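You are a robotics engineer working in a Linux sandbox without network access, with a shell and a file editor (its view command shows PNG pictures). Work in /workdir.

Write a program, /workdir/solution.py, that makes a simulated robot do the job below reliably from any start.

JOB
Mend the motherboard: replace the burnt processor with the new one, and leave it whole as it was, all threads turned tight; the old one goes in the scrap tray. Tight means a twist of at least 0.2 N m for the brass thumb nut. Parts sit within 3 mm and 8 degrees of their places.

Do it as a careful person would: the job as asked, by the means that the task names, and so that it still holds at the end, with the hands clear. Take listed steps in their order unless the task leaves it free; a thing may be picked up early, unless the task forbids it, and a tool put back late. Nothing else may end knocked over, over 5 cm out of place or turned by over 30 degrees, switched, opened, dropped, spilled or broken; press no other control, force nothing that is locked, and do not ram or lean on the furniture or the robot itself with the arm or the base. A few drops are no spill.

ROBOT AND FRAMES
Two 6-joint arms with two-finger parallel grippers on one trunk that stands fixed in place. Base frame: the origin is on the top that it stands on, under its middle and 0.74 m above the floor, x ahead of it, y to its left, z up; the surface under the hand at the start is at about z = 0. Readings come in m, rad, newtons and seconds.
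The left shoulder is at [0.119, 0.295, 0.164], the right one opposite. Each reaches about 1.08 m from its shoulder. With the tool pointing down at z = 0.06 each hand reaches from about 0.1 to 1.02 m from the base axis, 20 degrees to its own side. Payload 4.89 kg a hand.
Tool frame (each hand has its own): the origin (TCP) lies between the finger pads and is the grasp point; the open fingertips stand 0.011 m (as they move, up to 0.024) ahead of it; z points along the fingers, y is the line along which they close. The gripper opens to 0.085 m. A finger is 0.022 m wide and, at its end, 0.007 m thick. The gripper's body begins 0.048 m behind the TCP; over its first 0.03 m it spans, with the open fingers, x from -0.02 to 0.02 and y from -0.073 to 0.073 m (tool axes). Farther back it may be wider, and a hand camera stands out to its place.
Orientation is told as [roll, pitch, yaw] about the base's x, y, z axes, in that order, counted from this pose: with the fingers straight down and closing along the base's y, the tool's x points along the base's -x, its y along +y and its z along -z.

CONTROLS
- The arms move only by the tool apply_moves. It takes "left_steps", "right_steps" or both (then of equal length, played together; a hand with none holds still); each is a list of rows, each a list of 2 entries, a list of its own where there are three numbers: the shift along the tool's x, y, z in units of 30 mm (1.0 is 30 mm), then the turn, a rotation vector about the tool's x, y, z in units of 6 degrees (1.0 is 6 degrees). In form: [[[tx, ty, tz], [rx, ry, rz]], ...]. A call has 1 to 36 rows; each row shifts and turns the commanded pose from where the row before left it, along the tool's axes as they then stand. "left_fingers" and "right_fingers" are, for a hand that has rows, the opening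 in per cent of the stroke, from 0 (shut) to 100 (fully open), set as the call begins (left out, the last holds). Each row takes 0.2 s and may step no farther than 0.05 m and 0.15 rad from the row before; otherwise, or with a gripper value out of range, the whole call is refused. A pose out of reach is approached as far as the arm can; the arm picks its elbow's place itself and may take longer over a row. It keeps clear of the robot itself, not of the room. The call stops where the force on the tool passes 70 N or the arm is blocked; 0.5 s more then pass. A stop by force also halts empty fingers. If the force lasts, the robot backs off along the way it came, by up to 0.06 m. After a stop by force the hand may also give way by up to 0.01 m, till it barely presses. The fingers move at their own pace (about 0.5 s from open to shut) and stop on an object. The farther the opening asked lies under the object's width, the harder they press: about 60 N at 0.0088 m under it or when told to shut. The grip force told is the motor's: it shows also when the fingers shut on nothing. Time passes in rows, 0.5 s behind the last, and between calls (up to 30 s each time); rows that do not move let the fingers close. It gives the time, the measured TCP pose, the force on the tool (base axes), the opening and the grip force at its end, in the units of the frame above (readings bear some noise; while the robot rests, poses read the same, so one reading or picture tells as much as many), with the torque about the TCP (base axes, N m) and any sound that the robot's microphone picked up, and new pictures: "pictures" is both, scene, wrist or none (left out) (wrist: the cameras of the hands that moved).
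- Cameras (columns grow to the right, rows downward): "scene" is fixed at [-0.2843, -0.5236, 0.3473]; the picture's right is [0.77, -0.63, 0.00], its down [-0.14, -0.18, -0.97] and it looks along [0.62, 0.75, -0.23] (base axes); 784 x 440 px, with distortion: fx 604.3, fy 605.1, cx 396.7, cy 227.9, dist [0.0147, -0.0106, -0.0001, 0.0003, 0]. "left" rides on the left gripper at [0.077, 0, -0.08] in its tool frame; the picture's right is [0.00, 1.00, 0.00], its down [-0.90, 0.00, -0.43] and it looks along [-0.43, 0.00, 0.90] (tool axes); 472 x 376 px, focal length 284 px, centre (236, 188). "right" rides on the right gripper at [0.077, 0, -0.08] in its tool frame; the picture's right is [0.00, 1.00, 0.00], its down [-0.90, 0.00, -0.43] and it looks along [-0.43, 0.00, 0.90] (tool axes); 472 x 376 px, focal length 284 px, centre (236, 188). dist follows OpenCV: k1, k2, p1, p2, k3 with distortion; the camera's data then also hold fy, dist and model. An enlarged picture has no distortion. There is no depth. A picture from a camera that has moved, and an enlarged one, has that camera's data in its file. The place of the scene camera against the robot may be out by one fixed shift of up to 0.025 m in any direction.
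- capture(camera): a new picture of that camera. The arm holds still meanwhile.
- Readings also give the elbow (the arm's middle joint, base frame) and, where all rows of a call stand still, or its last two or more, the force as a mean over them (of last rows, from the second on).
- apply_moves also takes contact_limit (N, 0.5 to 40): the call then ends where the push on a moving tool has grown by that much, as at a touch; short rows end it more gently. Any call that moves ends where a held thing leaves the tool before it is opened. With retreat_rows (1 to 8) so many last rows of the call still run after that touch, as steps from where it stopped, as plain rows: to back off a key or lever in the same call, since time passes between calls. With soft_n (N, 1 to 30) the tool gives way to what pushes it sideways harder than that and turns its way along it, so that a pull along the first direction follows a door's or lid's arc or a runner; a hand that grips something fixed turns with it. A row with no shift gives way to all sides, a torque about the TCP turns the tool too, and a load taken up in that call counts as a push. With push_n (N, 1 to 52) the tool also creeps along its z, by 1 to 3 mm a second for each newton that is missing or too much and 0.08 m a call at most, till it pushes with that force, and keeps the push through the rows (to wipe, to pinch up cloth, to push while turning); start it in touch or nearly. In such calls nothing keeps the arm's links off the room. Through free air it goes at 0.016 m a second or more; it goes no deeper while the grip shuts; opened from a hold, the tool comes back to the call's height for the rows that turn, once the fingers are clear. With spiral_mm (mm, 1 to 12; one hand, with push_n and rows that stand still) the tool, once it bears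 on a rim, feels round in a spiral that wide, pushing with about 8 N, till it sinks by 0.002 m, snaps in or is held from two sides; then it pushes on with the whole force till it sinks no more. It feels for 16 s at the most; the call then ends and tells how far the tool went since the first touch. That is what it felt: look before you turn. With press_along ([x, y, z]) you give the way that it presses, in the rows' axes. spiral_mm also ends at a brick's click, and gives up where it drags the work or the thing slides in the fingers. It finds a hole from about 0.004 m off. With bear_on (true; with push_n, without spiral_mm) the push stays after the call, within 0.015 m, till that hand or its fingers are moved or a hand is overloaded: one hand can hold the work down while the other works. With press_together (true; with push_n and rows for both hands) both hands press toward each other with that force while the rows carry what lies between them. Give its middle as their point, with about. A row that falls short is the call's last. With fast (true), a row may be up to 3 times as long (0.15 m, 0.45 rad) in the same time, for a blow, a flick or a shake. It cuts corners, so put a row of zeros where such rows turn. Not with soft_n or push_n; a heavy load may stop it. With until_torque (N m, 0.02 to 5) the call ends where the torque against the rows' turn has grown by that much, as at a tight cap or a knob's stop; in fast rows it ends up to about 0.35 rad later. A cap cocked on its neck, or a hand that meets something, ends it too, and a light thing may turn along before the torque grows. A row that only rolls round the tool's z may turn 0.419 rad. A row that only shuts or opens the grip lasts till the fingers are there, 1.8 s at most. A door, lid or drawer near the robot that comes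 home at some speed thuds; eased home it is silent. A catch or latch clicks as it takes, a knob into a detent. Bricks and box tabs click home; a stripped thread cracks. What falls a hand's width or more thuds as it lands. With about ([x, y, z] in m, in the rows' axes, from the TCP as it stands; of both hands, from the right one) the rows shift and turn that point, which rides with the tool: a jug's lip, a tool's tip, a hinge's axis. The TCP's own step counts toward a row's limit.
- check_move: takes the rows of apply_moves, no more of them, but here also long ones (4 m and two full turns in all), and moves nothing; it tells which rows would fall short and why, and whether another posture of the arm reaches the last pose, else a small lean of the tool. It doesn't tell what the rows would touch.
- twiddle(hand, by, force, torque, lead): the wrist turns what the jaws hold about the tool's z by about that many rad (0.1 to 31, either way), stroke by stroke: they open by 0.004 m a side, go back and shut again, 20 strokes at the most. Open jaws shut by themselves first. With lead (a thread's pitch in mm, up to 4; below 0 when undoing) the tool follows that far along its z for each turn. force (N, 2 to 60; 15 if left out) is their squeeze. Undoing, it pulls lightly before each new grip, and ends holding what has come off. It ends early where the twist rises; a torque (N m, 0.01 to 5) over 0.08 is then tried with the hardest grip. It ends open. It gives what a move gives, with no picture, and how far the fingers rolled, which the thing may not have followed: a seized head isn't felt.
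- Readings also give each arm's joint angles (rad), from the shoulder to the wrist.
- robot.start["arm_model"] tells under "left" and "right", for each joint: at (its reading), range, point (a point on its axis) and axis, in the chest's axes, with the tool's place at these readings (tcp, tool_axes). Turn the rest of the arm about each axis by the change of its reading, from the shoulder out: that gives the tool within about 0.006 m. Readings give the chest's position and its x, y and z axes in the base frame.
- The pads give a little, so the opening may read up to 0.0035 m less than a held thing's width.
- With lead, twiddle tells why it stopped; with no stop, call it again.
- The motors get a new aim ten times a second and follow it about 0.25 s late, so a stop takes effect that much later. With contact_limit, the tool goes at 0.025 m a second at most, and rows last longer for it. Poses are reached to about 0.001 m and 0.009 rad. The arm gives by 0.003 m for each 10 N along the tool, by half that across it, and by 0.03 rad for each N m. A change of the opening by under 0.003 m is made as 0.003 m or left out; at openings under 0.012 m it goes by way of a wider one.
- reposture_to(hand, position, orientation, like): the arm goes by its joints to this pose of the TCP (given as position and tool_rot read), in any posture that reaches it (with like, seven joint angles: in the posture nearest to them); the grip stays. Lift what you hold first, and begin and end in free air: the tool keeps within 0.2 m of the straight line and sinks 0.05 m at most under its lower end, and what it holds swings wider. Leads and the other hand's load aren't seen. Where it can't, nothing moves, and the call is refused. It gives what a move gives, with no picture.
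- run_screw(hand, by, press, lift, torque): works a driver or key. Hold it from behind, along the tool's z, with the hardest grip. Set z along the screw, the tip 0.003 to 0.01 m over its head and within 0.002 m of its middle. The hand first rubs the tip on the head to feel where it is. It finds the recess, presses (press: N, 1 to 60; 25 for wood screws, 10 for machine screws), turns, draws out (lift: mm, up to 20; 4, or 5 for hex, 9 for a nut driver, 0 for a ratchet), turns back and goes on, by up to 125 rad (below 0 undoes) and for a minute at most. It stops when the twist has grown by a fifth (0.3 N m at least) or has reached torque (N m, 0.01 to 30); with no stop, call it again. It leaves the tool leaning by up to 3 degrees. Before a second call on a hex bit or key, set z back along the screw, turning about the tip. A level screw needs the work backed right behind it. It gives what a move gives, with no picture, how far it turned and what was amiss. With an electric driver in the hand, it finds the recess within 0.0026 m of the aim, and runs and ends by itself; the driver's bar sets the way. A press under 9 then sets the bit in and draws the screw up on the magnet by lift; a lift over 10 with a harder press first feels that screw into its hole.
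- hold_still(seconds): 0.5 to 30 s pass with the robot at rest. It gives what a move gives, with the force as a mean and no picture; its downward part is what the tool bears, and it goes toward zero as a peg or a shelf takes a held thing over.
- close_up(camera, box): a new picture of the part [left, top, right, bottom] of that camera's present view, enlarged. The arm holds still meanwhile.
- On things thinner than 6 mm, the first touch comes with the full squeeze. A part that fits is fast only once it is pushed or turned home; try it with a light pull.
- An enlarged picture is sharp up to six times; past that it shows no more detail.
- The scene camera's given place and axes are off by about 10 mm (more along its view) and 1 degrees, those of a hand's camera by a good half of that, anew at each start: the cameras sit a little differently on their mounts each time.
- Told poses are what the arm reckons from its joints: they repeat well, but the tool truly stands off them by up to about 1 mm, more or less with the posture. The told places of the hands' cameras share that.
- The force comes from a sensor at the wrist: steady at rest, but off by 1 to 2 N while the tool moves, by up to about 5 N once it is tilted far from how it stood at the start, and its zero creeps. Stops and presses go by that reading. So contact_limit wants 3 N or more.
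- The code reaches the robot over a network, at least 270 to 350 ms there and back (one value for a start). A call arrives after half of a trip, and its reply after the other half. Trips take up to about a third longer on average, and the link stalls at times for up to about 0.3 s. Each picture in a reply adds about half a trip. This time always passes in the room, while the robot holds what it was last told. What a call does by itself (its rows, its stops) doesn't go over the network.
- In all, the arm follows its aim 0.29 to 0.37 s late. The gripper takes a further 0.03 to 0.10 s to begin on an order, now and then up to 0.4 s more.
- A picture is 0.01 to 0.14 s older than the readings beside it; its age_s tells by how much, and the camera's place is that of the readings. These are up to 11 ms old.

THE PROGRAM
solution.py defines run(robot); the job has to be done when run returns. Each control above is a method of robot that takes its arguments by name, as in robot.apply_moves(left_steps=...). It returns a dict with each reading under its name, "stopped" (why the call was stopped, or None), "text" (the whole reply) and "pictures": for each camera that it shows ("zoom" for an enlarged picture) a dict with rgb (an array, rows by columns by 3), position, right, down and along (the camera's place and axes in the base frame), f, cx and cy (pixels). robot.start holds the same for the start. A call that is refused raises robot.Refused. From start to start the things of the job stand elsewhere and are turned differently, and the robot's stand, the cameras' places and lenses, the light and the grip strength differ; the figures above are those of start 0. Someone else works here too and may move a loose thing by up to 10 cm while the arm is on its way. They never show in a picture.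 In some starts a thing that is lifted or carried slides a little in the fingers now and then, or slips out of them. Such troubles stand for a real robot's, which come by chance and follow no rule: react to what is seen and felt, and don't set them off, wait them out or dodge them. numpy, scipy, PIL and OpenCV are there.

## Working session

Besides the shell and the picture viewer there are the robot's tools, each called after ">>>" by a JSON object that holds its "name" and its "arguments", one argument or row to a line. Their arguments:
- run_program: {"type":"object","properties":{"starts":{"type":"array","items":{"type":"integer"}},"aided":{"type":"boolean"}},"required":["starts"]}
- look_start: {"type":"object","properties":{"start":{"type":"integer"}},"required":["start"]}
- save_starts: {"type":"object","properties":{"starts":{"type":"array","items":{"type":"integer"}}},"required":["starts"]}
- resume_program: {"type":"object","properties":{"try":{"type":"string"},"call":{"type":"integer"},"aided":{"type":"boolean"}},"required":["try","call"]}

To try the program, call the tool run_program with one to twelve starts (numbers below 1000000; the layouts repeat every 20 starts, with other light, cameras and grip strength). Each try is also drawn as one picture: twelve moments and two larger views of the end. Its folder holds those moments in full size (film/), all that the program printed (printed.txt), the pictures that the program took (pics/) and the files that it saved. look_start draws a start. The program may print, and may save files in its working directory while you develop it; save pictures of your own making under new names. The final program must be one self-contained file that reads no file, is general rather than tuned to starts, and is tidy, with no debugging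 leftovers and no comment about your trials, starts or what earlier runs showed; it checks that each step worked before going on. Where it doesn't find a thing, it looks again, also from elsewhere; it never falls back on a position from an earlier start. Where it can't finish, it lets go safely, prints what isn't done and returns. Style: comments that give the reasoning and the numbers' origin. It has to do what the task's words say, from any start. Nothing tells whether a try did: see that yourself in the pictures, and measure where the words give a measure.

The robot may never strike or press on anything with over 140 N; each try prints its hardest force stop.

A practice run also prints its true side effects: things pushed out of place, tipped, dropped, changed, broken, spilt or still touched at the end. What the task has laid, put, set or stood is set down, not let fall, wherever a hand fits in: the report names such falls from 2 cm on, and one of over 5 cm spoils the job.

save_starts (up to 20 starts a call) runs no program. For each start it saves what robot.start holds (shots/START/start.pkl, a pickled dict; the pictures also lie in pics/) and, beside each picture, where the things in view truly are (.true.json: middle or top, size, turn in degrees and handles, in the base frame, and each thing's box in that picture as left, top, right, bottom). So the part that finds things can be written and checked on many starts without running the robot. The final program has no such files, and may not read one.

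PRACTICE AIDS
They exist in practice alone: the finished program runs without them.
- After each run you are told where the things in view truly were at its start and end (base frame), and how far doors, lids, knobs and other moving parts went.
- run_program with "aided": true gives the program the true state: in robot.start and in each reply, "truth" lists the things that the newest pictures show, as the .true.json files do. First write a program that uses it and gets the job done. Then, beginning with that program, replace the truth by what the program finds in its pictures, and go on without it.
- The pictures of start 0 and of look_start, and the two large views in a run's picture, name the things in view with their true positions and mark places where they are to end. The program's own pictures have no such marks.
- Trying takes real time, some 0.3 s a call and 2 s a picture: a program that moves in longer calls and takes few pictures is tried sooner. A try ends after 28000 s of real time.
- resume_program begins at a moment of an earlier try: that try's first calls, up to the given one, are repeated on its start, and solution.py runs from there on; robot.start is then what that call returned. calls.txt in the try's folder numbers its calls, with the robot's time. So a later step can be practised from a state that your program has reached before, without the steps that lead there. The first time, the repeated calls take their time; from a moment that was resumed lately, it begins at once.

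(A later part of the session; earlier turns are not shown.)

```bash
cd /workdir; cat src/d_hand.py
```

```text
# ---------------------------------------------------------------------------- the hand

class Dropped(Exception):
    """What the hand held has left it."""


STILL = [[0, 0, 0], [0, 0, 0]]
OPEN = 0.085
ROW_SHIFT, ROW_TURN, ROW_ROLL = 0.045, 0.14, 0.41    # just under what a row may do
WRIST_RANGE = 2.9                                    # of the last joint's 3.05 rad either way
UPPER_ARM, FOREARM, WRIST_LINK, WRIST_TO_TCP = 0.425, 0.392, 0.1, 0.242     # from arm_model
ARM_SECTION = np.r_[[-Z], np.c_[circle(1, count=8), np.zeros(8)]] * 0.06    # its links are 0.12 m thick


class Hand:
    """One arm. Moves are planned from the measured pose, so errors do not add up."""

    def __init__(self, robot, side):
        self.robot, self.side = robot, side
        model = robot.start['arm_model'][side]
        shoulder = np.array(model['point'][0])
        self.shoulder = shoulder + robot.start['chest position']
        self.base = self.shoulder[:2]
        self.wrist_offset = (np.array(model['point'][-1]) - shoulder) @ model['axis'][1]
        self.asked = None       # the opening last asked for
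        self.load = None        # the part that is held
        self.snapped = False    # a push fit has been heard to go home
        self.read(robot.start)

    def read(self, reply):
        def reading(name):
            return np.array(reply[f'{self.side}_{name}'])

        self.reply = reply
        axes = Rotation.from_euler('xyz', reading('tool_rot')).as_matrix()
        self.tool = pose(axes, reading('position')) @ DOWN
        self.force, self.moment = reading('wrist_force'), reading('moment')
        self.gap, self.wrist = float(reading('finger_gap')), reading('joint angles')[-1]
        self.snapped |= any('snap' in line for line in reply['text'].splitlines() if 'heard' in line)
        # Without a thing between them, the fingers reach the opening that was asked for.
        if self.load and self.gap < self.asked + 1.2 * MM:
            self.load = None
            raise Dropped

    def heading(self, tool):
        """The first joint's angle at a pose."""
        x, y = apply(tool, -WRIST_TO_TCP * Z)[:2] - self.base
        return np.arctan2(y, x) - np.arcsin(np.clip(self.wrist_offset / np.hypot(x, y), -1, 1))

    def wrist_at(self, goal):
        """The last joint's angle at a pose: it takes up what the first joint turns."""
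        there, here = (self.heading(tool) - yaw_of(tool @ DOWN) for tool in (goal, self.tool))
        return wrap(self.wrist + there - here)

    def elbow_axis(self, tool):
        heading = self.heading(tool)
        return np.array([-np.sin(heading), np.cos(heading), 0])

    def locks(self, tool):
        """Whether the tool leans to within 35 degrees of the elbow's axis, where the wrist locks."""
        return abs(tool[:3, 2] @ self.elbow_axis(tool)) > np.cos(35 * DEG)

    def arm_skin(self, tool):
        """Points on the wrist and forearm at a pose. The robot itself keeps them off its own base."""
        axis, third = self.elbow_axis(tool), apply(tool, -WRIST_TO_TCP * Z)
        second = third - WRIST_LINK * unit(np.cross(tool[:3, 2], axis))
        first = second - self.wrist_offset * axis
        reach, way = np.linalg.norm(first - self.shoulder), unit(first - self.shoulder)
        ahead = (UPPER_ARM ** 2 - FOREARM ** 2 + reach ** 2) / (2 * reach)
        elbow = self.shoulder + ahead * way + np.sqrt(max(UPPER_ARM ** 2 - ahead ** 2, 0)) * np.cross(way, axis)
        middles = np.r_[np.linspace(third, second, 3), np.linspace(second, first, 3), np.linspace(first, elbow, 8)]
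        points = (middles[:, None] + ARM_SECTION).reshape(-1, 3)
        return np.r_[[third], points[np.linalg.norm(points[:, :2] - self.base, axis=1) > 0.22]]

    def turning(self, goal):
        """A function from the share of the way to the tool's axes, and the whole angle. The turn
        goes the way round that keeps the wrist within its range."""
        start = self.tool
        spin = wrap(yaw_of(goal @ DOWN) - yaw_of(start @ DOWN))
        spin -= 2 * np.pi * round((self.wrist_at(goal) - self.wrist + spin) / (2 * np.pi))
        lean = rotation_vector(turn(z=-spin) @ goal @ inv(start))
        return (lambda share: (turn(z=share * spin) @ turn(*share * lean) @ start)[:3, :3],
                abs(spin) + np.linalg.norm(lean))

    def stations(self, places, shares, angle, step):
        """Rows of (x, y, z, share of the turn) from here through the places.
        A place that is given twice makes a pause, so that the corner there is not cut."""
        result = [np.r_[self.tool[:3, 3], 0]]
        for station in np.c_[places, shares]:
            leg = station - result[-1]
            count = int(max(np.linalg.norm(leg[:3]) / step, leg[3] * angle / ROW_TURN) - 1e-6) + 1
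            result += list(np.linspace(result[-1], station, count + 1)[1:])
        return np.array(result[1:])

    def through(self, places, shares, goal, step=ROW_SHIFT):
        """Row poses from here through the places, turned by those shares of the way to the goal."""
        axes_at, angle = self.turning(goal)
        return [pose(axes_at(share), place) for *place, share in self.stations(places, shares, angle, step)]

    def line(self, goal, step=ROW_SHIFT):
        return self.through([goal[:3, 3]], [1], goal, step)

    def rows(self, path):
        rows, at = [], self.tool
        for goal in path:
            step = inv(at) @ goal
            moved, turned = np.round(step[:3, 3], 4), rotation_vector(step)    # the robot rounds so
            rows.append([(moved / 0.03).tolist(), (turned / (6 * DEG)).tolist()])
            at = at @ twist(np.r_[moved, turned])
        return rows

    def play(self, rows, gap=None, **options):
        if gap is not None:
            self.asked = gap
            options[f'{self.side}_fingers'] = float(np.clip(100 * gap / OPEN, 0, 100))
        self.read(self.robot.apply_moves(**{f'{self.side}_steps': rows}, **options))
        return not self.reply['stopped']

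    def follow(self, path, gap=None, **options):
        """True if the tool got to the path's end. A row that falls short reports no stop."""
        for first in range(0, len(path), 35):
            part = path[first:first + 35]
            if not self.play(self.rows(part) + [STILL], gap, **options):
                return False
            if np.linalg.norm(self.tool[:3, 3] - part[-1][:3, 3]) > 12 * MM:
                return False
        return True

    def move(self, goal, step=ROW_SHIFT, **options):
        return self.follow(self.line(goal, step), **options)

    def rise(self, height, **options):
        """Straight up to that height of the TCP, unless it is higher already."""
        return self.move(shift(z=max(height - self.tool[2, 3], 0)) @ self.tool, **options)

    def settle(self, goal):
        """Take out what friction in the joints has left of a move."""
        for _ in range(3):
            error = inv(self.tool) @ goal
            if (np.linalg.norm(error[:3, 3]) < 0.3 * MM
                    and np.linalg.norm(rotation_vector(error)) < 0.25 * DEG):
                return
            self.move(goal, contact_limit=8)

    def set_gap(self, gap):
        self.play([STILL], gap)

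    def release(self, gap):
        self.load = None
        self.set_gap(gap)

    def roll(self, angle, sink=0.0, **options):
        """Turn about the fingers' direction (clockwise from above), sinking evenly meanwhile."""
        count = max(1, int(np.ceil(abs(angle) / ROW_ROLL)))
        depths = np.diff(np.round(np.linspace(0, sink, count + 1), 4))
        return self.play([[[0, 0, float(depth / 0.03)], [0, 0, float(angle / count / (6 * DEG))]]
                          for depth in depths], **options)

    def can_follow(self, path):
        """The check takes longer rows than a move, so every few poses will do."""
        path = path[::-(len(path) // 16 + 1)][::-1]
        text = self.robot.check_move(**{f'{self.side}_steps': self.rows(path)})['text']
        return 'every row is in reach' in text

    def can_reach(self, goal, *beyond):
        """Whether the arm can go to the goal from straight above, and on from there."""
        if abs(self.wrist_at(goal)) > WRIST_RANGE:
            return False
        height = max(self.tool[2, 3], goal[2, 3])
        places = [[*self.tool[:2, 3], height], [*goal[:2, 3], height], goal[:3, 3]]
        return self.can_follow(self.through(places, [0, 1, 1], goal, step=0.3)[::-3][::-1] + list(beyond))


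class Eye:
    """The hand's camera."""

    def __init__(self, robot, hand):
        self.robot, self.hand = robot, hand
        self.mount_error = np.eye(4)
        self.bench_chroma = None
        self.whole = self.view(robot.start['pictures'][hand.side])
        self.mount = inv(hand.tool) @ self.whole.told

    def view(self, picture):
        return View(picture, self.hand.tool, self.hand.gap, self.mount_error, self.bench_chroma)

    def wide(self):
        return self.view(self.robot.capture(camera=self.hand.side)['pictures'][self.hand.side])

    def close(self, shape, frame, margin):
        """An enlarged picture of a shape and so much of its surroundings."""
        return self.enlarged(apply(frame, shape.corners(margin)))

    def enlarged(self, points):
        camera = self.hand.tool @ self.mount @ self.mount_error
        size = self.whole.size
        pixels = self.whole.project(apply(inv(camera), points))
        low, high = np.clip(pixels.min(0), 0, size), np.clip(pixels.max(0), 0, size)
        extent = size * max(((high - low) / size).max(), 1 / 5)
        corner = np.clip((low + high - extent) / 2, 0, size - extent)
        reply = self.robot.close_up(camera=self.hand.side,
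                                    box=[int(v) for v in np.r_[corner, corner + extent]])
        return self.view(reply['pictures']['zoom'])


OVER_LEAFLET = 0.3          # it is 0.265 m tall


class Bench:
    """A map of the bench in 1 cm cells: where it is bare, and how far tall things are."""
    CELL = 0.01

    def __init__(self):
        self.axes = np.arange(-0.15, 0.9, self.CELL), np.arange(-1.0, 1.0, self.CELL)
        self.form = tuple(map(len, self.axes))
        self.cells = lattice(*self.axes, [0])
        self.bare = np.zeros(len(self.cells), bool)
        self.clearance = self.low = self.high = None

    def add(self, view):
        seen = view.shows(self.cells)
        column, row = np.round(view.pixels(self.cells[seen])).astype(int).T
        self.bare[seen] |= view.colours()[row, column, COLOURS.index('bench')] > 0.5

    def under(self, shape, frame, margin=0.0):
        points = apply(inv(frame), self.cells + [0, 0, frame[2, 3]])[:, :2]
        return ((points > shape.low[:2] - margin) & (points < shape.high[:2] + margin)).all(1)

    def distance_from(self, mask):
        return ndimage.distance_transform_edt(~mask.reshape(self.form), sampling=self.CELL).ravel()

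    def finish(self, low_things):
        """What is neither bare nor one of these things counts as tall: the leaflet, the robot's
        own parts, and all that was not seen."""
        top = self.cells[ndimage.binary_opening(self.bare.reshape(self.form), np.ones((3, 3))).ravel()]
        self.low, self.high = top.min(0), top.max(0)
        tall = ~self.bare
        for thing in low_things:
            tall &= ~self.under(thing.shape, thing.frame, 0.025)
        tall = ndimage.binary_opening(tall.reshape(self.form), np.ones((3, 3)))
        self.clearance = self.distance_from(tall) - self.distance_from(~tall)

    def room(self, places):
        """The distance from each place to the nearest tall thing; below zero within one."""
        index = np.round((np.asarray(places)[..., :2] - self.cells[0, :2]) / self.CELL).astype(int)
        index = np.clip(index, 0, np.array(self.form) - 1)
        return self.clearance.reshape(self.form)[index[..., 0], index[..., 1]]

    def overhang(self, points):
        """How far the points reach over the bench's back or ends, where there are walls.
        A cable duct stands out from the back wall, from about 0.15 m up."""
        x, y, z = points.T
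        return np.max([x + 0.05 * (z > 0.13) - self.high[0], y - self.high[1], self.low[1] - y])

    def intrusion(self, points):
        """How far the points reach into the tall things; -2 cm if they keep well off."""
        return max(-self.room(points[points[:, 2] < OVER_LEAFLET]).min(initial=0.02), self.overhang(points))

    def is_free(self, points):
        """Whether the points keep off the tall things, whose outline is wider than their tops."""
        return (self.overhang(points) < self.CELL / 2
                and (points[:, 2] > np.minimum(-2.5 * self.room(points), OVER_LEAFLET) - 5 * MM).all())


class Relief:
    """How high the known things stand, each made wider by a margin (below zero: narrower)."""
    CELL, CORNER, SIZE = 2 * MM, np.array([-0.15, -1.0]), np.array([500, 1000])

    def __init__(self, things, margin):
        heights = np.zeros(self.SIZE[::-1], np.float32)
        hulls = [apply(thing.frame, hull) for thing in things for hull in thing.body.hulls]
        for hull in sorted(hulls, key=lambda hull: hull[:, 2].max()):
            cv2.fillConvexPoly(heights, cv2.convexHull(self.index(hull)), hull[:, 2].max())
        size = 2 * round(abs(margin) / self.CELL) + 1
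        self.heights = (cv2.dilate if margin > 0 else cv2.erode)(heights, np.ones((size, size), np.uint8))

    def index(self, points):
        index = np.round((points[..., :2] - self.CORNER) / self.CELL)
        return np.clip(index, 0, self.SIZE - 1).astype(np.int32)

    def under(self, points):
        index = self.index(points)
        return self.heights[index[..., 1], index[..., 0]]

    def clearance(self, points):
        """How far the points could sink."""
        return (points[:, 2] - self.under(points)).min()
```

```bash
cd /workdir; sed -n 1,480p src/e_job.py
```

```text
# ---------------------------------------------------------------------------- the job

class Thing:
    """Something on the bench, and where it is believed to be."""

    def __init__(self, name, shape, period, body=None):
        self.name, self.shape, self.body = name, shape, body or shape
        self.period = period        # the turn after which it looks the same; 0 if it is round
        self.frame = None
        self.doubtful = False       # it may lie anywhere, and any way up

    def middle(self):
        return apply(self.frame, self.shape.middle)

    def is_upright(self):
        return tilt_of(self.frame) < 4 * DEG


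class Part(Thing):
    """A thing that is carried. For its seat it is gripped across its x."""

    def __init__(self, name, shape, period, width, tips, opening, seat_y, seat_z, entry, slack):
        super().__init__(name, shape, period)
        self.width = width * MM
        self.tips = tips * MM           # height of the fingertips over its foot
        self.opening = opening * MM     # of the fingers going down round it
        self.in_board = shift(0, seat_y * MM, seat_z * MM)
        self.entry = entry * MM         # this far over its seat it is clear of studs or guides
        self.slack = slack * MM         # seen higher than this over its seat, it stands on a rim
        self.seat = None
        self.grip = None                # its pose in the tool's frame
        self.gripped_shape = None
        self.height_error = 0.0         # of the camera's measure, where the part is known to sit
        self.wrist_end = WRIST_RANGE    # how far the wrist gets clockwise at its seat

    def is_seated(self, frame):
        return np.linalg.norm((frame - self.seat)[:3, 3]) < 9 * MM


LEANS = np.arange(-40, 71, 10) * DEG        # beyond them the camera or the wrist meets the bench
Grasp = namedtuple('Grasp', 'tool width opening')

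PITCH = 1 * MM              # of the studs' thread
THREAD = 6.2 * MM           # a nut comes free this far over its seat
SNUG = 0.6 * MM             # the nuts wait this far over their seats till both are on
TIGHT = 0.3                 # N m; the job asks for 0.2, and the sensor is good to 0.03
LIGHT_GRIP, HARD_GRIP = 5 * MM, 10 * MM     # asked under the width: about 35 N and 60 N
CARRY_HEIGHT, CARRY_STEP = 12 * MM, 18 * MM     # low and at 0.09 m/s: what slips does not tumble
ROOM = 0.13                 # the camera stands out 0.1 m from the TCP
INNER_REACH = 0.26          # an upright tool gets no nearer than 0.24 m to the arm's axis
SURVEY = ((0.42, -0.52), (0.3, -0.22), (0.28, 0.0))
FURTHER_SURVEY = ((0.3, 0.15), (0.5, -0.2), (0.2, -0.1), (0.35, -0.7))


def is_new(tool, tried):
    """Whether a tool pose differs from all those tried, by 8 degrees or 12 mm."""
    return all(np.abs(tool - other)[:3, :3].max() > 0.14 or np.abs(tool - other)[:3, 3].max() > 12 * MM
               for other in tried)


class Job:
    def __init__(self, robot):
        self.robot = robot
        self.hand, self.idle_hand = Hand(robot, 'right'), Hand(robot, 'left')
        self.eye = Eye(robot, self.hand)
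        self.bench = Bench()
        half, full = np.pi, 2 * np.pi
        self.board = Thing('board', board_shape(), full, BOARD_BODY)
        self.tray = Thing('scrap tray', tray_shape(), half, TRAY_BODY)
        self.pad = Thing('pad', pad_shape(), half / 2, PAD_BODY)
        # name, shape, period, width, fingertip height, opening, seat y and z, entry height, slack
        self.fan = Part('fan', fan_shape(), half, 55, 1.5, 72, 0, 68, 13, 1.5)
        self.nuts = [Part(f'{name} thumb nut', nut_shape(), 0, 25.6, 2.5, 38, y, 65, 29, 1.5)
                     for name, y in (('first', -STUD_Y), ('second', STUD_Y))]
        self.bar = Part('clamp bar', bar_shape(), half, 14, 3.2, 30, 0, 55.7, 39, 2.5)
        self.sink = Part('heat sink', sink_shape(), half, 50, 12, 66, 0, 31.8, 10, 1.5)
        self.old, self.new = (
            Part(f'{name} processor', processor_shape(*colours), full, 40, -3, 52, 0, 26, 8, 1.2)
            for name, *colours in (('burnt', 'brown', 'olive'), ('new', 'grey', 'green')))
        self.parts = [self.fan, *self.nuts, self.bar, self.sink, self.old, self.new]

    def steps(self):
        """The job as (what it achieves, function, arguments)."""
        cooler = [self.fan, *self.nuts, self.bar, self.sink]
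        steps = [('the board, tray and new processor found', self.survey)]
        steps += [(f'the {part.name} taken off', self.take_off, part) for part in cooler]
        steps += [('the burnt processor laid in the scrap tray', self.scrap)]
        steps += [(f'the {part.name} put on', self.put_on, part)
                  for part in (self.new, self.sink, self.bar)]
        steps += [(f'the {nut.name} screwed on', self.screw_on, nut) for nut in self.nuts]
        steps += [('the thumb nuts turned tight', self.tighten)]
        steps += [('the fan pushed on', self.put_on, self.fan)]
        steps += [('the scrap tray checked', self.check_scrap)]
        return steps

    # ------------------------------------------------------------------------ finding things

    def survey(self):
        """Map the bench from over the leaflet's top, then calibrate the camera on the board."""
        # Parked so, the left arm has its shoulder turned away from the board and its elbow drawn
        # back, and its wrist stays 0.1 m under the wall shelf.
        self.idle_hand.rise(0.42)
        self.idle_hand.move(upright(0.45, 0.2, 0.5, 0))
        self.hand.rise(0.4)
        views, things = [], (self.board, self.tray, self.pad)
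        for k, place in enumerate(SURVEY + FURTHER_SURVEY):
            self.hand.move(upright(*place, 0.4, 90 * DEG), gap=OPEN)
            views.append(self.eye.wide())
            if k + 1 >= len(SURVEY):
                self.learn_bench_colour(views)
                if all([self.spot(thing, views) for thing in things]):
                    break
        else:
            missing = [thing.name for thing in things if thing.frame is None]
            raise Trouble('cannot see the ' + ' or the '.join(missing))
        views += self.calibrate()
        for view in views:
            view.camera = view.told @ self.eye.mount_error
            self.bench.add(view)
        for thing in (self.tray, self.pad):         # once more, with the camera's true place
            thing.frame = find(views[:k + 1], thing.shape, thing.frame, (0.024, 0.024, 0),
                               (0, 0, 5 * DEG), 4 * MM, RESTING, count=1).frame
        self.bench.finish(things)
        for part in self.parts:
            part.seat = part.frame = self.board.frame @ part.in_board
        self.new.frame = self.pad.frame @ shift(z=16 * MM)      # on the pad's pedestal

    def learn_bench_colour(self, views):
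        """The bench is what most of the survey pictures show."""
        if self.eye.bench_chroma is None:
            samples = np.concatenate([chroma(view.rgb[:250:4, ::4]).reshape(-1, 2) for view in views])
            mode = np.median(samples, axis=0)
            for _ in range(5):
                mode = samples[np.linalg.norm(samples - mode, axis=1) < 0.12].mean(0)
            self.eye.bench_chroma = mode
            for view in views:
                view.bench_chroma = mode

    def glimpses(self, thing, view, count, way_up=np.eye(4), height=0):
        """The fits anywhere in a wide view that have the thing's colours."""
        eye, shape = view.camera[:3, 3], thing.shape
        middle = eye + view.camera[:3, 2] * (height - eye[2]) / view.camera[2, 2]
        reach = 0.7 * eye[2]
        swing = thing.period / 2 if abs(way_up[2, 2]) > 0.5 else np.pi
        fits = find_all([view], shape, lying(shape, way_up, middle), (reach, reach, 0), (0, 0, swing),
                        max(shape.radius / 12, 4 * MM), RESTING, count=count)
        return [fit for fit in fits if fit.colour > 0.45]

    def spot(self, thing, views):
        """Find a large thing in the survey views."""
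        if thing.frame is None:
            fits = [fit for view in views for fit in self.glimpses(thing, view, 2) if fit.met > 0.4]
            if fits:
                thing.frame = max(fits, key=merit).frame
        return thing.frame is not None

    def calibrate(self):
        """Find the board and the error of the camera's told place together. Views from four
        sides separate the two, shifted views fix the yaw, near and leaning ones the rest."""
        shape, rough = self.board.shape, self.board.frame
        self.hand.move(upright(rough[0, 3], rough[1, 3], 0.4, 90 * DEG))
        views, sightings = [], []
        for yaw, aside, height, lean in ((90, 0, 0.25, 0), (180, 0.05, 0.19, 0), (180, -0.05, 0.19, 0),
                                         (90, 0, 0.2, 25), (90, 0, 0.125, 0), (0, 0.05, 0.19, 0),
                                         (0, -0.05, 0.19, 0), (-90, 0, 0.2, 0), (-90, 0, 0.125, 0)):
            goal = rough @ upright(0, aside, height, yaw * DEG) @ turn(y=lean * DEG)
            if not self.hand.can_reach(goal):
                continue
            self.hand.move(goal)
            view = self.eye.wide()
            views.append(view)
            fit = find([view], shape, rough, (0.03, 0.03, 0.021), (0, 0, 4 * DEG), 3 * MM, LOOSE, count=2)
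            if fit.met > 0.55:
                seen, pixels, _ = view.outline(shape, fit.frame)
                sightings.append((view, shape.points[seen][::3], pixels[::3]))
                if len(sightings) == 1:
                    rough = shift(*fit.frame[:2, 3]) @ turn(z=yaw_of(fit.frame))
        if len(sightings) < 4:
            raise Trouble('cannot make out the board')
        # The mount is good to about 8 mm and 0.6 degrees; the board lies on the bench, at z = 0.
        spread = np.array([8 * MM] * 3 + [0.6 * DEG] * 3 + [0.03, 0.03, 5 * DEG])

        def unknowns(x):
            x = x * spread
            return twist(x[:6]), shift(*rough[:2, 3] + x[6:8]) @ turn(z=yaw_of(rough) + x[8])

        def misfit(x):
            error, frame = unknowns(x)
            return np.concatenate([x] + [
                (view.project(apply(inv(view.told @ error) @ frame, points)) - pixels).ravel() / 1.5
                for view, points, pixels in sightings])

        solution = np.zeros(9)
        for loss in ('soft_l1', 'cauchy'):      # the second all but ignores a view that was misread
            solution = optimize.least_squares(misfit, solution, loss=loss).x
        self.eye.mount_error, self.board.frame = unknowns(solution)
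        return views

    def see(self, thing, guess):
        """Whether an upright thing lies about there, seen from where the hand is. Notes its pose."""
        view = self.eye.close(thing.shape, guess, 15 * MM)
        fit = find([view], thing.shape, guess, (0.02, 0.02, 0), (0, 0, thing.period / 2),
                   thing.shape.radius / 16 + 0.5 * MM, RESTING)
        if fit.met < 0.55 or merit(fit) < 0.7:
            return False
        thing.frame = fit.frame
        return True

    def sight(self, thing, guess):
        """The same from close above it; for a part, from straight over its grasp."""
        grasp = self.usual_grasp(thing, guess) if isinstance(thing, Part) else None
        hover = self.raised(grasp.tool) if grasp else next(self.hovers(guess[:3, 3], 0.15), None)
        return hover is not None and self.travel(hover, OPEN) and self.see(thing, guess)

    def views_round(self, place, radius, count):
        """Close views of a place from different sides."""
        views, corners = [], place + lattice(*[[-radius, radius]] * 3)
        for hover in self.hovers(place, 0.11):
            if self.travel(hover, OPEN):
                views.append(self.eye.enlarged(corners))
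            if len(views) == count:
                break
        return views

    def inspect(self, thing, place, proof):
        """Whether the thing lies about there in any pose, with a fit of that merit."""
        views = self.views_round(place, thing.shape.radius + 0.02, 3)
        if len(views) < 2:
            return False
        fits = sorted(find_anyhow(views, thing.shape, thing.period, place), key=merit, reverse=True)
        frame = next((fit.frame for fit in fits if merit(fit) > proof and fit.colour > 0.3
                      and self.may_lie(thing, fit.frame)), None)
        if frame is None:
            return False
        if not thing.period:    # a round thing's x is free: take the level one
            frame = frame @ turn(z=np.arctan2(-frame[2, 0], frame[2, 1]))
        thing.frame, thing.doubtful = frame, False
        if thing.is_upright() and frame[2, 3] < 2 * MM:
            thing.frame = shift(*frame[:2, 3]) @ turn(z=yaw_of(frame))      # flat on the bench
        return True

    def may_lie(self, thing, frame):
        """Whether the thing would be borne by something there, without being sunk into the bench or
        board, or taken for another part or for the socket, which looks like a processor."""
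        outside = apply(frame, thing.shape.skin)
        floor = np.clip(self.relief(-4 * MM, thing).under(outside) - 3 * MM, 0, (PCB_TOP - 1) * MM)
        others = [part.middle() for part in self.parts if part is not thing and not part.doubtful]
        others.append(apply(self.board.frame, [0, 0, 21 * MM]))
        return ((outside[:, 2] - floor).min() > -2.5 * MM
                and self.relief(6 * MM, thing).clearance(outside) < 5 * MM
                and np.linalg.norm(others - apply(frame, thing.shape.middle), axis=1).min() > 6 * MM)

    def suspects(self, thing, view):
        """Places in a wide view where the thing may lie, on the bench or on something,
        the likeliest first."""
        shape, places = thing.shape, []
        fits = [fit for way_up, height in product(shape.ways_up, (0, 0.025))
                for fit in self.glimpses(thing, view, 4, way_up, height)]
        known = [view.pixels(part.middle()) for part in self.parts      # its twin, if it has one
                 if part is not thing and part.shape.radius == shape.radius]
        for frame, _, _ in sorted(fits, key=merit, reverse=True):
            middle = apply(frame, shape.middle)
            pixel = view.pixels(middle)
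            if (self.bench.room(middle) > -0.02         # the leaflet has pictures of the parts
                    and all(np.linalg.norm(pixel - other) > 0.014 * view.scale(frame) for other in known)):
                known.append(pixel)
                places.append(np.r_[middle[:2], apply(frame, shape.corners())[:, 2].min()])
        return places[:3]

    def locate(self, thing):
        """Make sure of a thing's pose, searching farther and farther if it is not as it was."""
        if not thing.doubtful and thing.is_upright() and self.sight(thing, thing.frame):
            return
        print(f'Looking for the {thing.name}.')
        last = np.r_[thing.middle()[:2], np.clip(thing.frame[2, 3], 0, 0.03)]
        thing.doubtful = True
        for yaw, proof in ((90, 0.95), (0, 0.8)):       # true fits come to 1.0 to 1.4, false ones to 0.75
            tried = []
            for lookout in self.lookouts(last, yaw * DEG):
                there = self.hand.can_reach(lookout) and self.travel(lookout, OPEN)
                for place in (self.suspects(thing, self.eye.wide()) if there else []) + [last]:
                    if all(np.linalg.norm((place - other)[:2]) > 0.018 for other in tried):
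                        tried.append(place)
                        if self.inspect(thing, place, proof):
                            return
        raise Trouble(f'cannot find the {thing.name}')

    def lookouts(self, near, yaw):
        """Poses for wide views of the bench, the nearest first."""
        places = lattice(np.arange(0.1, 0.7, 0.05), np.arange(-0.8, 0.5, 0.05))
        usable = (self.bench.room(places) > ROOM - 0.02) & self.within_reach(places)
        chosen = []
        for place in sorted(places[usable], key=lambda place: np.linalg.norm(place - near[:2])):
            if all(np.linalg.norm(place - other) > 0.14 for other in chosen):
                chosen.append(place)
        return [upright(*place, 0.25, yaw) for place in chosen]

    def hovers(self, place, height):
        """Poses that look at a place from different sides and from that height over it. Beside a tall
        thing the tool has to lean, or else to stay above it."""
        outward = place[:2] - self.hand.base
        over = self.hand.base + outward * max(1, (INNER_REACH + 0.01) / np.linalg.norm(outward))
        for (lean, least), yaw in product(((0, 0), (35, 0), (-25, 0), (0, OVER_LEAFLET + 0.02)),
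                                          (90, -30, 180, -90, 30, 135)):
            hover = upright(*over, place[2], yaw * DEG) @ turn(y=lean * DEG) @ shift(z=-height)
            hover[2, 3] = max(hover[2, 3], least, self.safe_heights([hover], OPEN)[0])
            if self.intrusions(hover, hand_skin(OPEN)).max() <= 0 and self.hand.can_reach(hover):
                yield hover

    # ------------------------------------------------------------------------ getting about

    def within_reach(self, places):
        reach = np.linalg.norm(places[..., :2] - self.hand.base, axis=-1)
        return (reach > INNER_REACH + 0.02) & (reach < 0.75)

    def relief(self, margin, without=None):
        return Relief([thing for thing in (self.board, self.tray, self.pad, *self.parts)
                       if thing not in (without, self.hand.load)], margin)

    def skin(self, gap=None):
        """Points on the outside of the hand and its load, in the tool's frame."""
        part = self.hand.load
        if part:
            return np.r_[hand_skin(self.hand.gap), apply(part.grip, part.shape.skin)]
        return np.r_[hand_skin(self.hand.gap), hand_skin(gap or self.hand.gap)]

    def outside(self, tool, skin):
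        """The points of a hand's skin at a pose, and those of the arm."""
        return apply(tool, skin), self.hand.arm_skin(tool)

    def intrusions(self, tool, skin):
        return np.array([self.bench.intrusion(points) for points in self.outside(tool, skin)])

    def safe_heights(self, tools, gap=None):
        """The lowest TCP heights at which the hand may move sideways through these poses."""
        if self.hand.load:
            relief, clear = self.relief(12 * MM), CARRY_HEIGHT
        else:
            relief, clear = self.relief(26 * MM), 35 * MM
        skin = self.skin(gap)
        return np.array([tool[2, 3] - min(map(relief.clearance, self.outside(tool, skin))) + clear
                         for tool in tools])

    def bend(self, a, b, inner_reach):
        """Where the best way between two places bends. Each centimetre too near to a tall thing or
        to the arm's own axis makes a way count three times longer. A load goes round things
        rather than over them."""
        bends = np.r_[[(a + b) / 2], self.bench.cells[::7, :2]]
        relief, cost = self.relief(30 * MM), 0
        for end in (a, b):
            leg = end + np.linspace(0, 1, 16)[:, None, None] * (bends - end)
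            cramp = (np.maximum(ROOM - self.bench.room(leg), 0)
                     + np.maximum(inner_reach - np.linalg.norm(leg - self.hand.base, axis=2), 0))
            toll = 1 + 300 * cramp + (60 * relief.under(leg) if self.hand.load else 0)
            cost += toll.mean(0) * np.linalg.norm(bends - end, axis=1)
        return bends[cost.argmin()]

    def ways(self, goal, gap):
        """Paths to a pose, round tall things and over low ones, the best first. They differ in
        their bend and in where the tool turns; the last ones go over everything."""
        hand, skin = self.hand, self.skin(gap)
        step = CARRY_STEP if hand.load else ROW_SHIFT
        start, end = hand.tool[:3, 3], goal[:3, 3]
        axes_at, angle = hand.turning(goal)
        if distance(hand.tool, goal) < 4 * MM and angle < 4 * DEG:      # all but straight up or down
            yield hand.line(goal, step)
        allowed = np.maximum(self.intrusions(hand.tool, skin), self.intrusions(goal, skin)) + Bench.CELL
        bends = [self.bend(start[:2], end[:2], reach) for reach in (INNER_REACH, INNER_REACH + 0.1)]
        for lift, bend in product((0, OVER_LEAFLET), (*bends, self.board.frame[:2, 3])):
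            corners = np.repeat([start, [*bend, start[2]], [*end[:2], start[2]]], 2, axis=0)
            first, second = (np.linalg.norm(bend - place[:2]) + 1e-6 for place in (start, end))
            even = first / (first + second)
            for shares in ((0, 0, even, even, 1, 1), (0, 0, 0, 1, 1, 1), (0, 1, 1, 1, 1, 1), (0, 0, 0, 0, 0, 1)):
                way = hand.stations(corners, shares, angle, step)
                heights = self.safe_heights([pose(axes_at(share), place) for *place, share in way], gap) + lift
                heights[[0, -1]] = np.maximum(heights[[0, -1]], [start[2], end[2]])
                # Climb and sink at a slope of 1.5; in a turn the camera goes round at 0.1 m.
                gone = np.cumsum(np.linalg.norm(np.diff(way, axis=0, prepend=way[:1]) * [1, 1, 0, 0.1 * angle], axis=1))
                way[:, 2] = (heights - 1.5 * np.abs(gone - gone[:, None])).max(1)
                way = np.r_[way[:1], way, [[*end, 1]]]
                path = hand.through(way[:, :3], way[:, 3], goal, min(1.5 * step, ROW_SHIFT + 2 * MM))
                if all((self.intrusions(tool, skin) <= allowed).all() and not hand.locks(tool) for tool in path):
                    yield path

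    def straightened(self, tool, gap=None):
        """A tool that leans far brings the arm down, so it is moved and turned upright.
        Gives the pose for that, in a list that is empty if there is no need or no room."""
        if tilt_of(tool @ DOWN) < 38 * DEG:
            return []
        stop = upright(*tool[:3, 3], yaw_of(tool @ DOWN))
        stop[2, 3] = max(stop[2, 3], self.safe_heights([stop], gap)[0])
        return [stop] if self.intrusions(stop, self.skin(gap)).max() <= 0 else []

    def travel(self, goal, gap=None):
        """Go to a pose; an empty hand takes that opening on the way. True if it got there."""
        hand = self.hand
        gap = None if hand.load else gap
        for stop in (*self.straightened(hand.tool, gap), *self.straightened(goal, gap), goal):
            path = next(filter(hand.can_follow, self.ways(stop, gap)), None)
            arrived = path is not None and hand.follow(path, gap)
        return arrived

    def can_reach(self, tool):
        """Whether the hand can come down to a pose, with the arm clear of things."""
        hand, arm, over = self.hand, self.hand.arm_skin(tool), self.raised(tool)
        return (not hand.locks(tool) and self.bench.is_free(arm) and self.relief(0.02).clearance(arm) > 0.01
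                and hand.can_reach(*self.straightened(over), over, tool))

    def raised(self, tool):
        """The pose over this one from which its surroundings are in good view."""
        return shift(z=0.07) @ tool

    # ------------------------------------------------------------------------ holding things

    def usual_grasp(self, part, frame, failed=()):
        """The grasp of an upright part that suits its seat, or None if there is no way to it.
        Close to the arm's own base the tool has to lean; that is about the closing line,
        so the pads stay flat."""
        askew = wrap(yaw_of(frame) - yaw_of(part.seat), np.pi) if part.period else 0
        seated, opening = part.is_seated(frame) and abs(askew) < 30 * DEG, part.opening
        if seated:      # only in line with the seat do the fingers pass between its guides
            opening = min(opening + 2 * distance(frame, part.seat) + 0.022 * np.tan(abs(askew)), OPEN)
            frame = shift(*(part.seat - frame)[:2, 3]) @ frame @ turn(z=-askew)
        checks = [(self.relief(margin, part), hand_skin(gap))
                  for margin, gap in ((2 * MM, opening), (0, part.width))]
        if part.period:
            yaws = (90, -90)
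        else:
            frame, yaws = shift(*frame[:3, 3]), (90, 0, 180, -90, 45, 135, -45, -135)
        for lean, yaw in product((0, -15, 15, -24, 24), yaws):
            tool = (frame @ upright(0, 0, part.tips, yaw * DEG) @ turn(y=lean * DEG)
                    @ shift(z=-tip_lead(part.width)))
            if not seated:
                lack = max(0, *(0.7 * MM - relief.clearance(apply(tool, skin)) for relief, skin in checks))
                if lack > 4.5 * MM - min(part.tips, 0) or not self.bench.is_free(apply(tool, checks[0][1])):
                    continue
                tool = shift(z=lack) @ tool
            if is_new(tool, failed) and self.can_reach(tool):
                return Grasp(tool, part.width, opening)
        return None

    def close_on(self, width, squeeze=HARD_GRIP):
        """Shut the fingers. True if they stop at that width."""
        self.hand.set_gap(max(width - squeeze, 0))
        return -3.2 * MM < self.hand.gap - width < 2 * MM

    def note_grip(self, part):
        """Measure a part that has just been gripped the usual way and still rests. The fingers
        have drawn it to their middle and squared it up."""
        hand = self.hand
        level = turn(z=yaw_of(hand.tool @ DOWN))
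        guess = shift(*part.frame[:3, 3]) @ level @ turn(z=-90 * DEG)
        if part.period and abs(wrap(yaw_of(guess) - yaw_of(part.frame))) > 90 * DEG:
            guess = guess @ turn(z=np.pi)
        guess = shift(*-hand.tool[:3, 1] * (inv(hand.tool) @ guess)[1, 3] * [1, 1, 0]) @ guess
        view = self.eye.close(part.shape, guess, 8 * MM)
        fit = find([view], part.shape, guess, (4 * MM, 1.4 * MM, 0), (0, 0, 0), 0.7 * MM, GRIPPED, level[:3, :3])
        if fit.met < 0.45:
            return False
        part.grip = inv(hand.tool) @ fit.frame
        part.gripped_shape = as_seen(view, part.shape, fit.frame)
        hand.load = part
        return True

    def reach_for(self, grasp):
        """Come down round a part, in the plane of the pads, and shut the fingers on it."""
        hand, across = self.hand, grasp.tool[:3, 1]
        back = shift(*0.025 * (Z - across[2] * across)) @ grasp.tool
        if not self.travel(shift(z=0.01) @ back, grasp.opening):
            return False
        hand.move(back)
        hand.move(grasp.tool, step=5 * MM, contact_limit=5)
        if hand.tool[2, 3] - grasp.tool[2, 3] < 2 * MM and self.close_on(grasp.width):
            return True
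        hand.release(grasp.opening)
        hand.move(shift(z=0.01) @ back, step=CARRY_STEP)
        return False

    def pick(self, part):
        """Find a part, stand it upright if it is not, grip it and lift it a little."""
```

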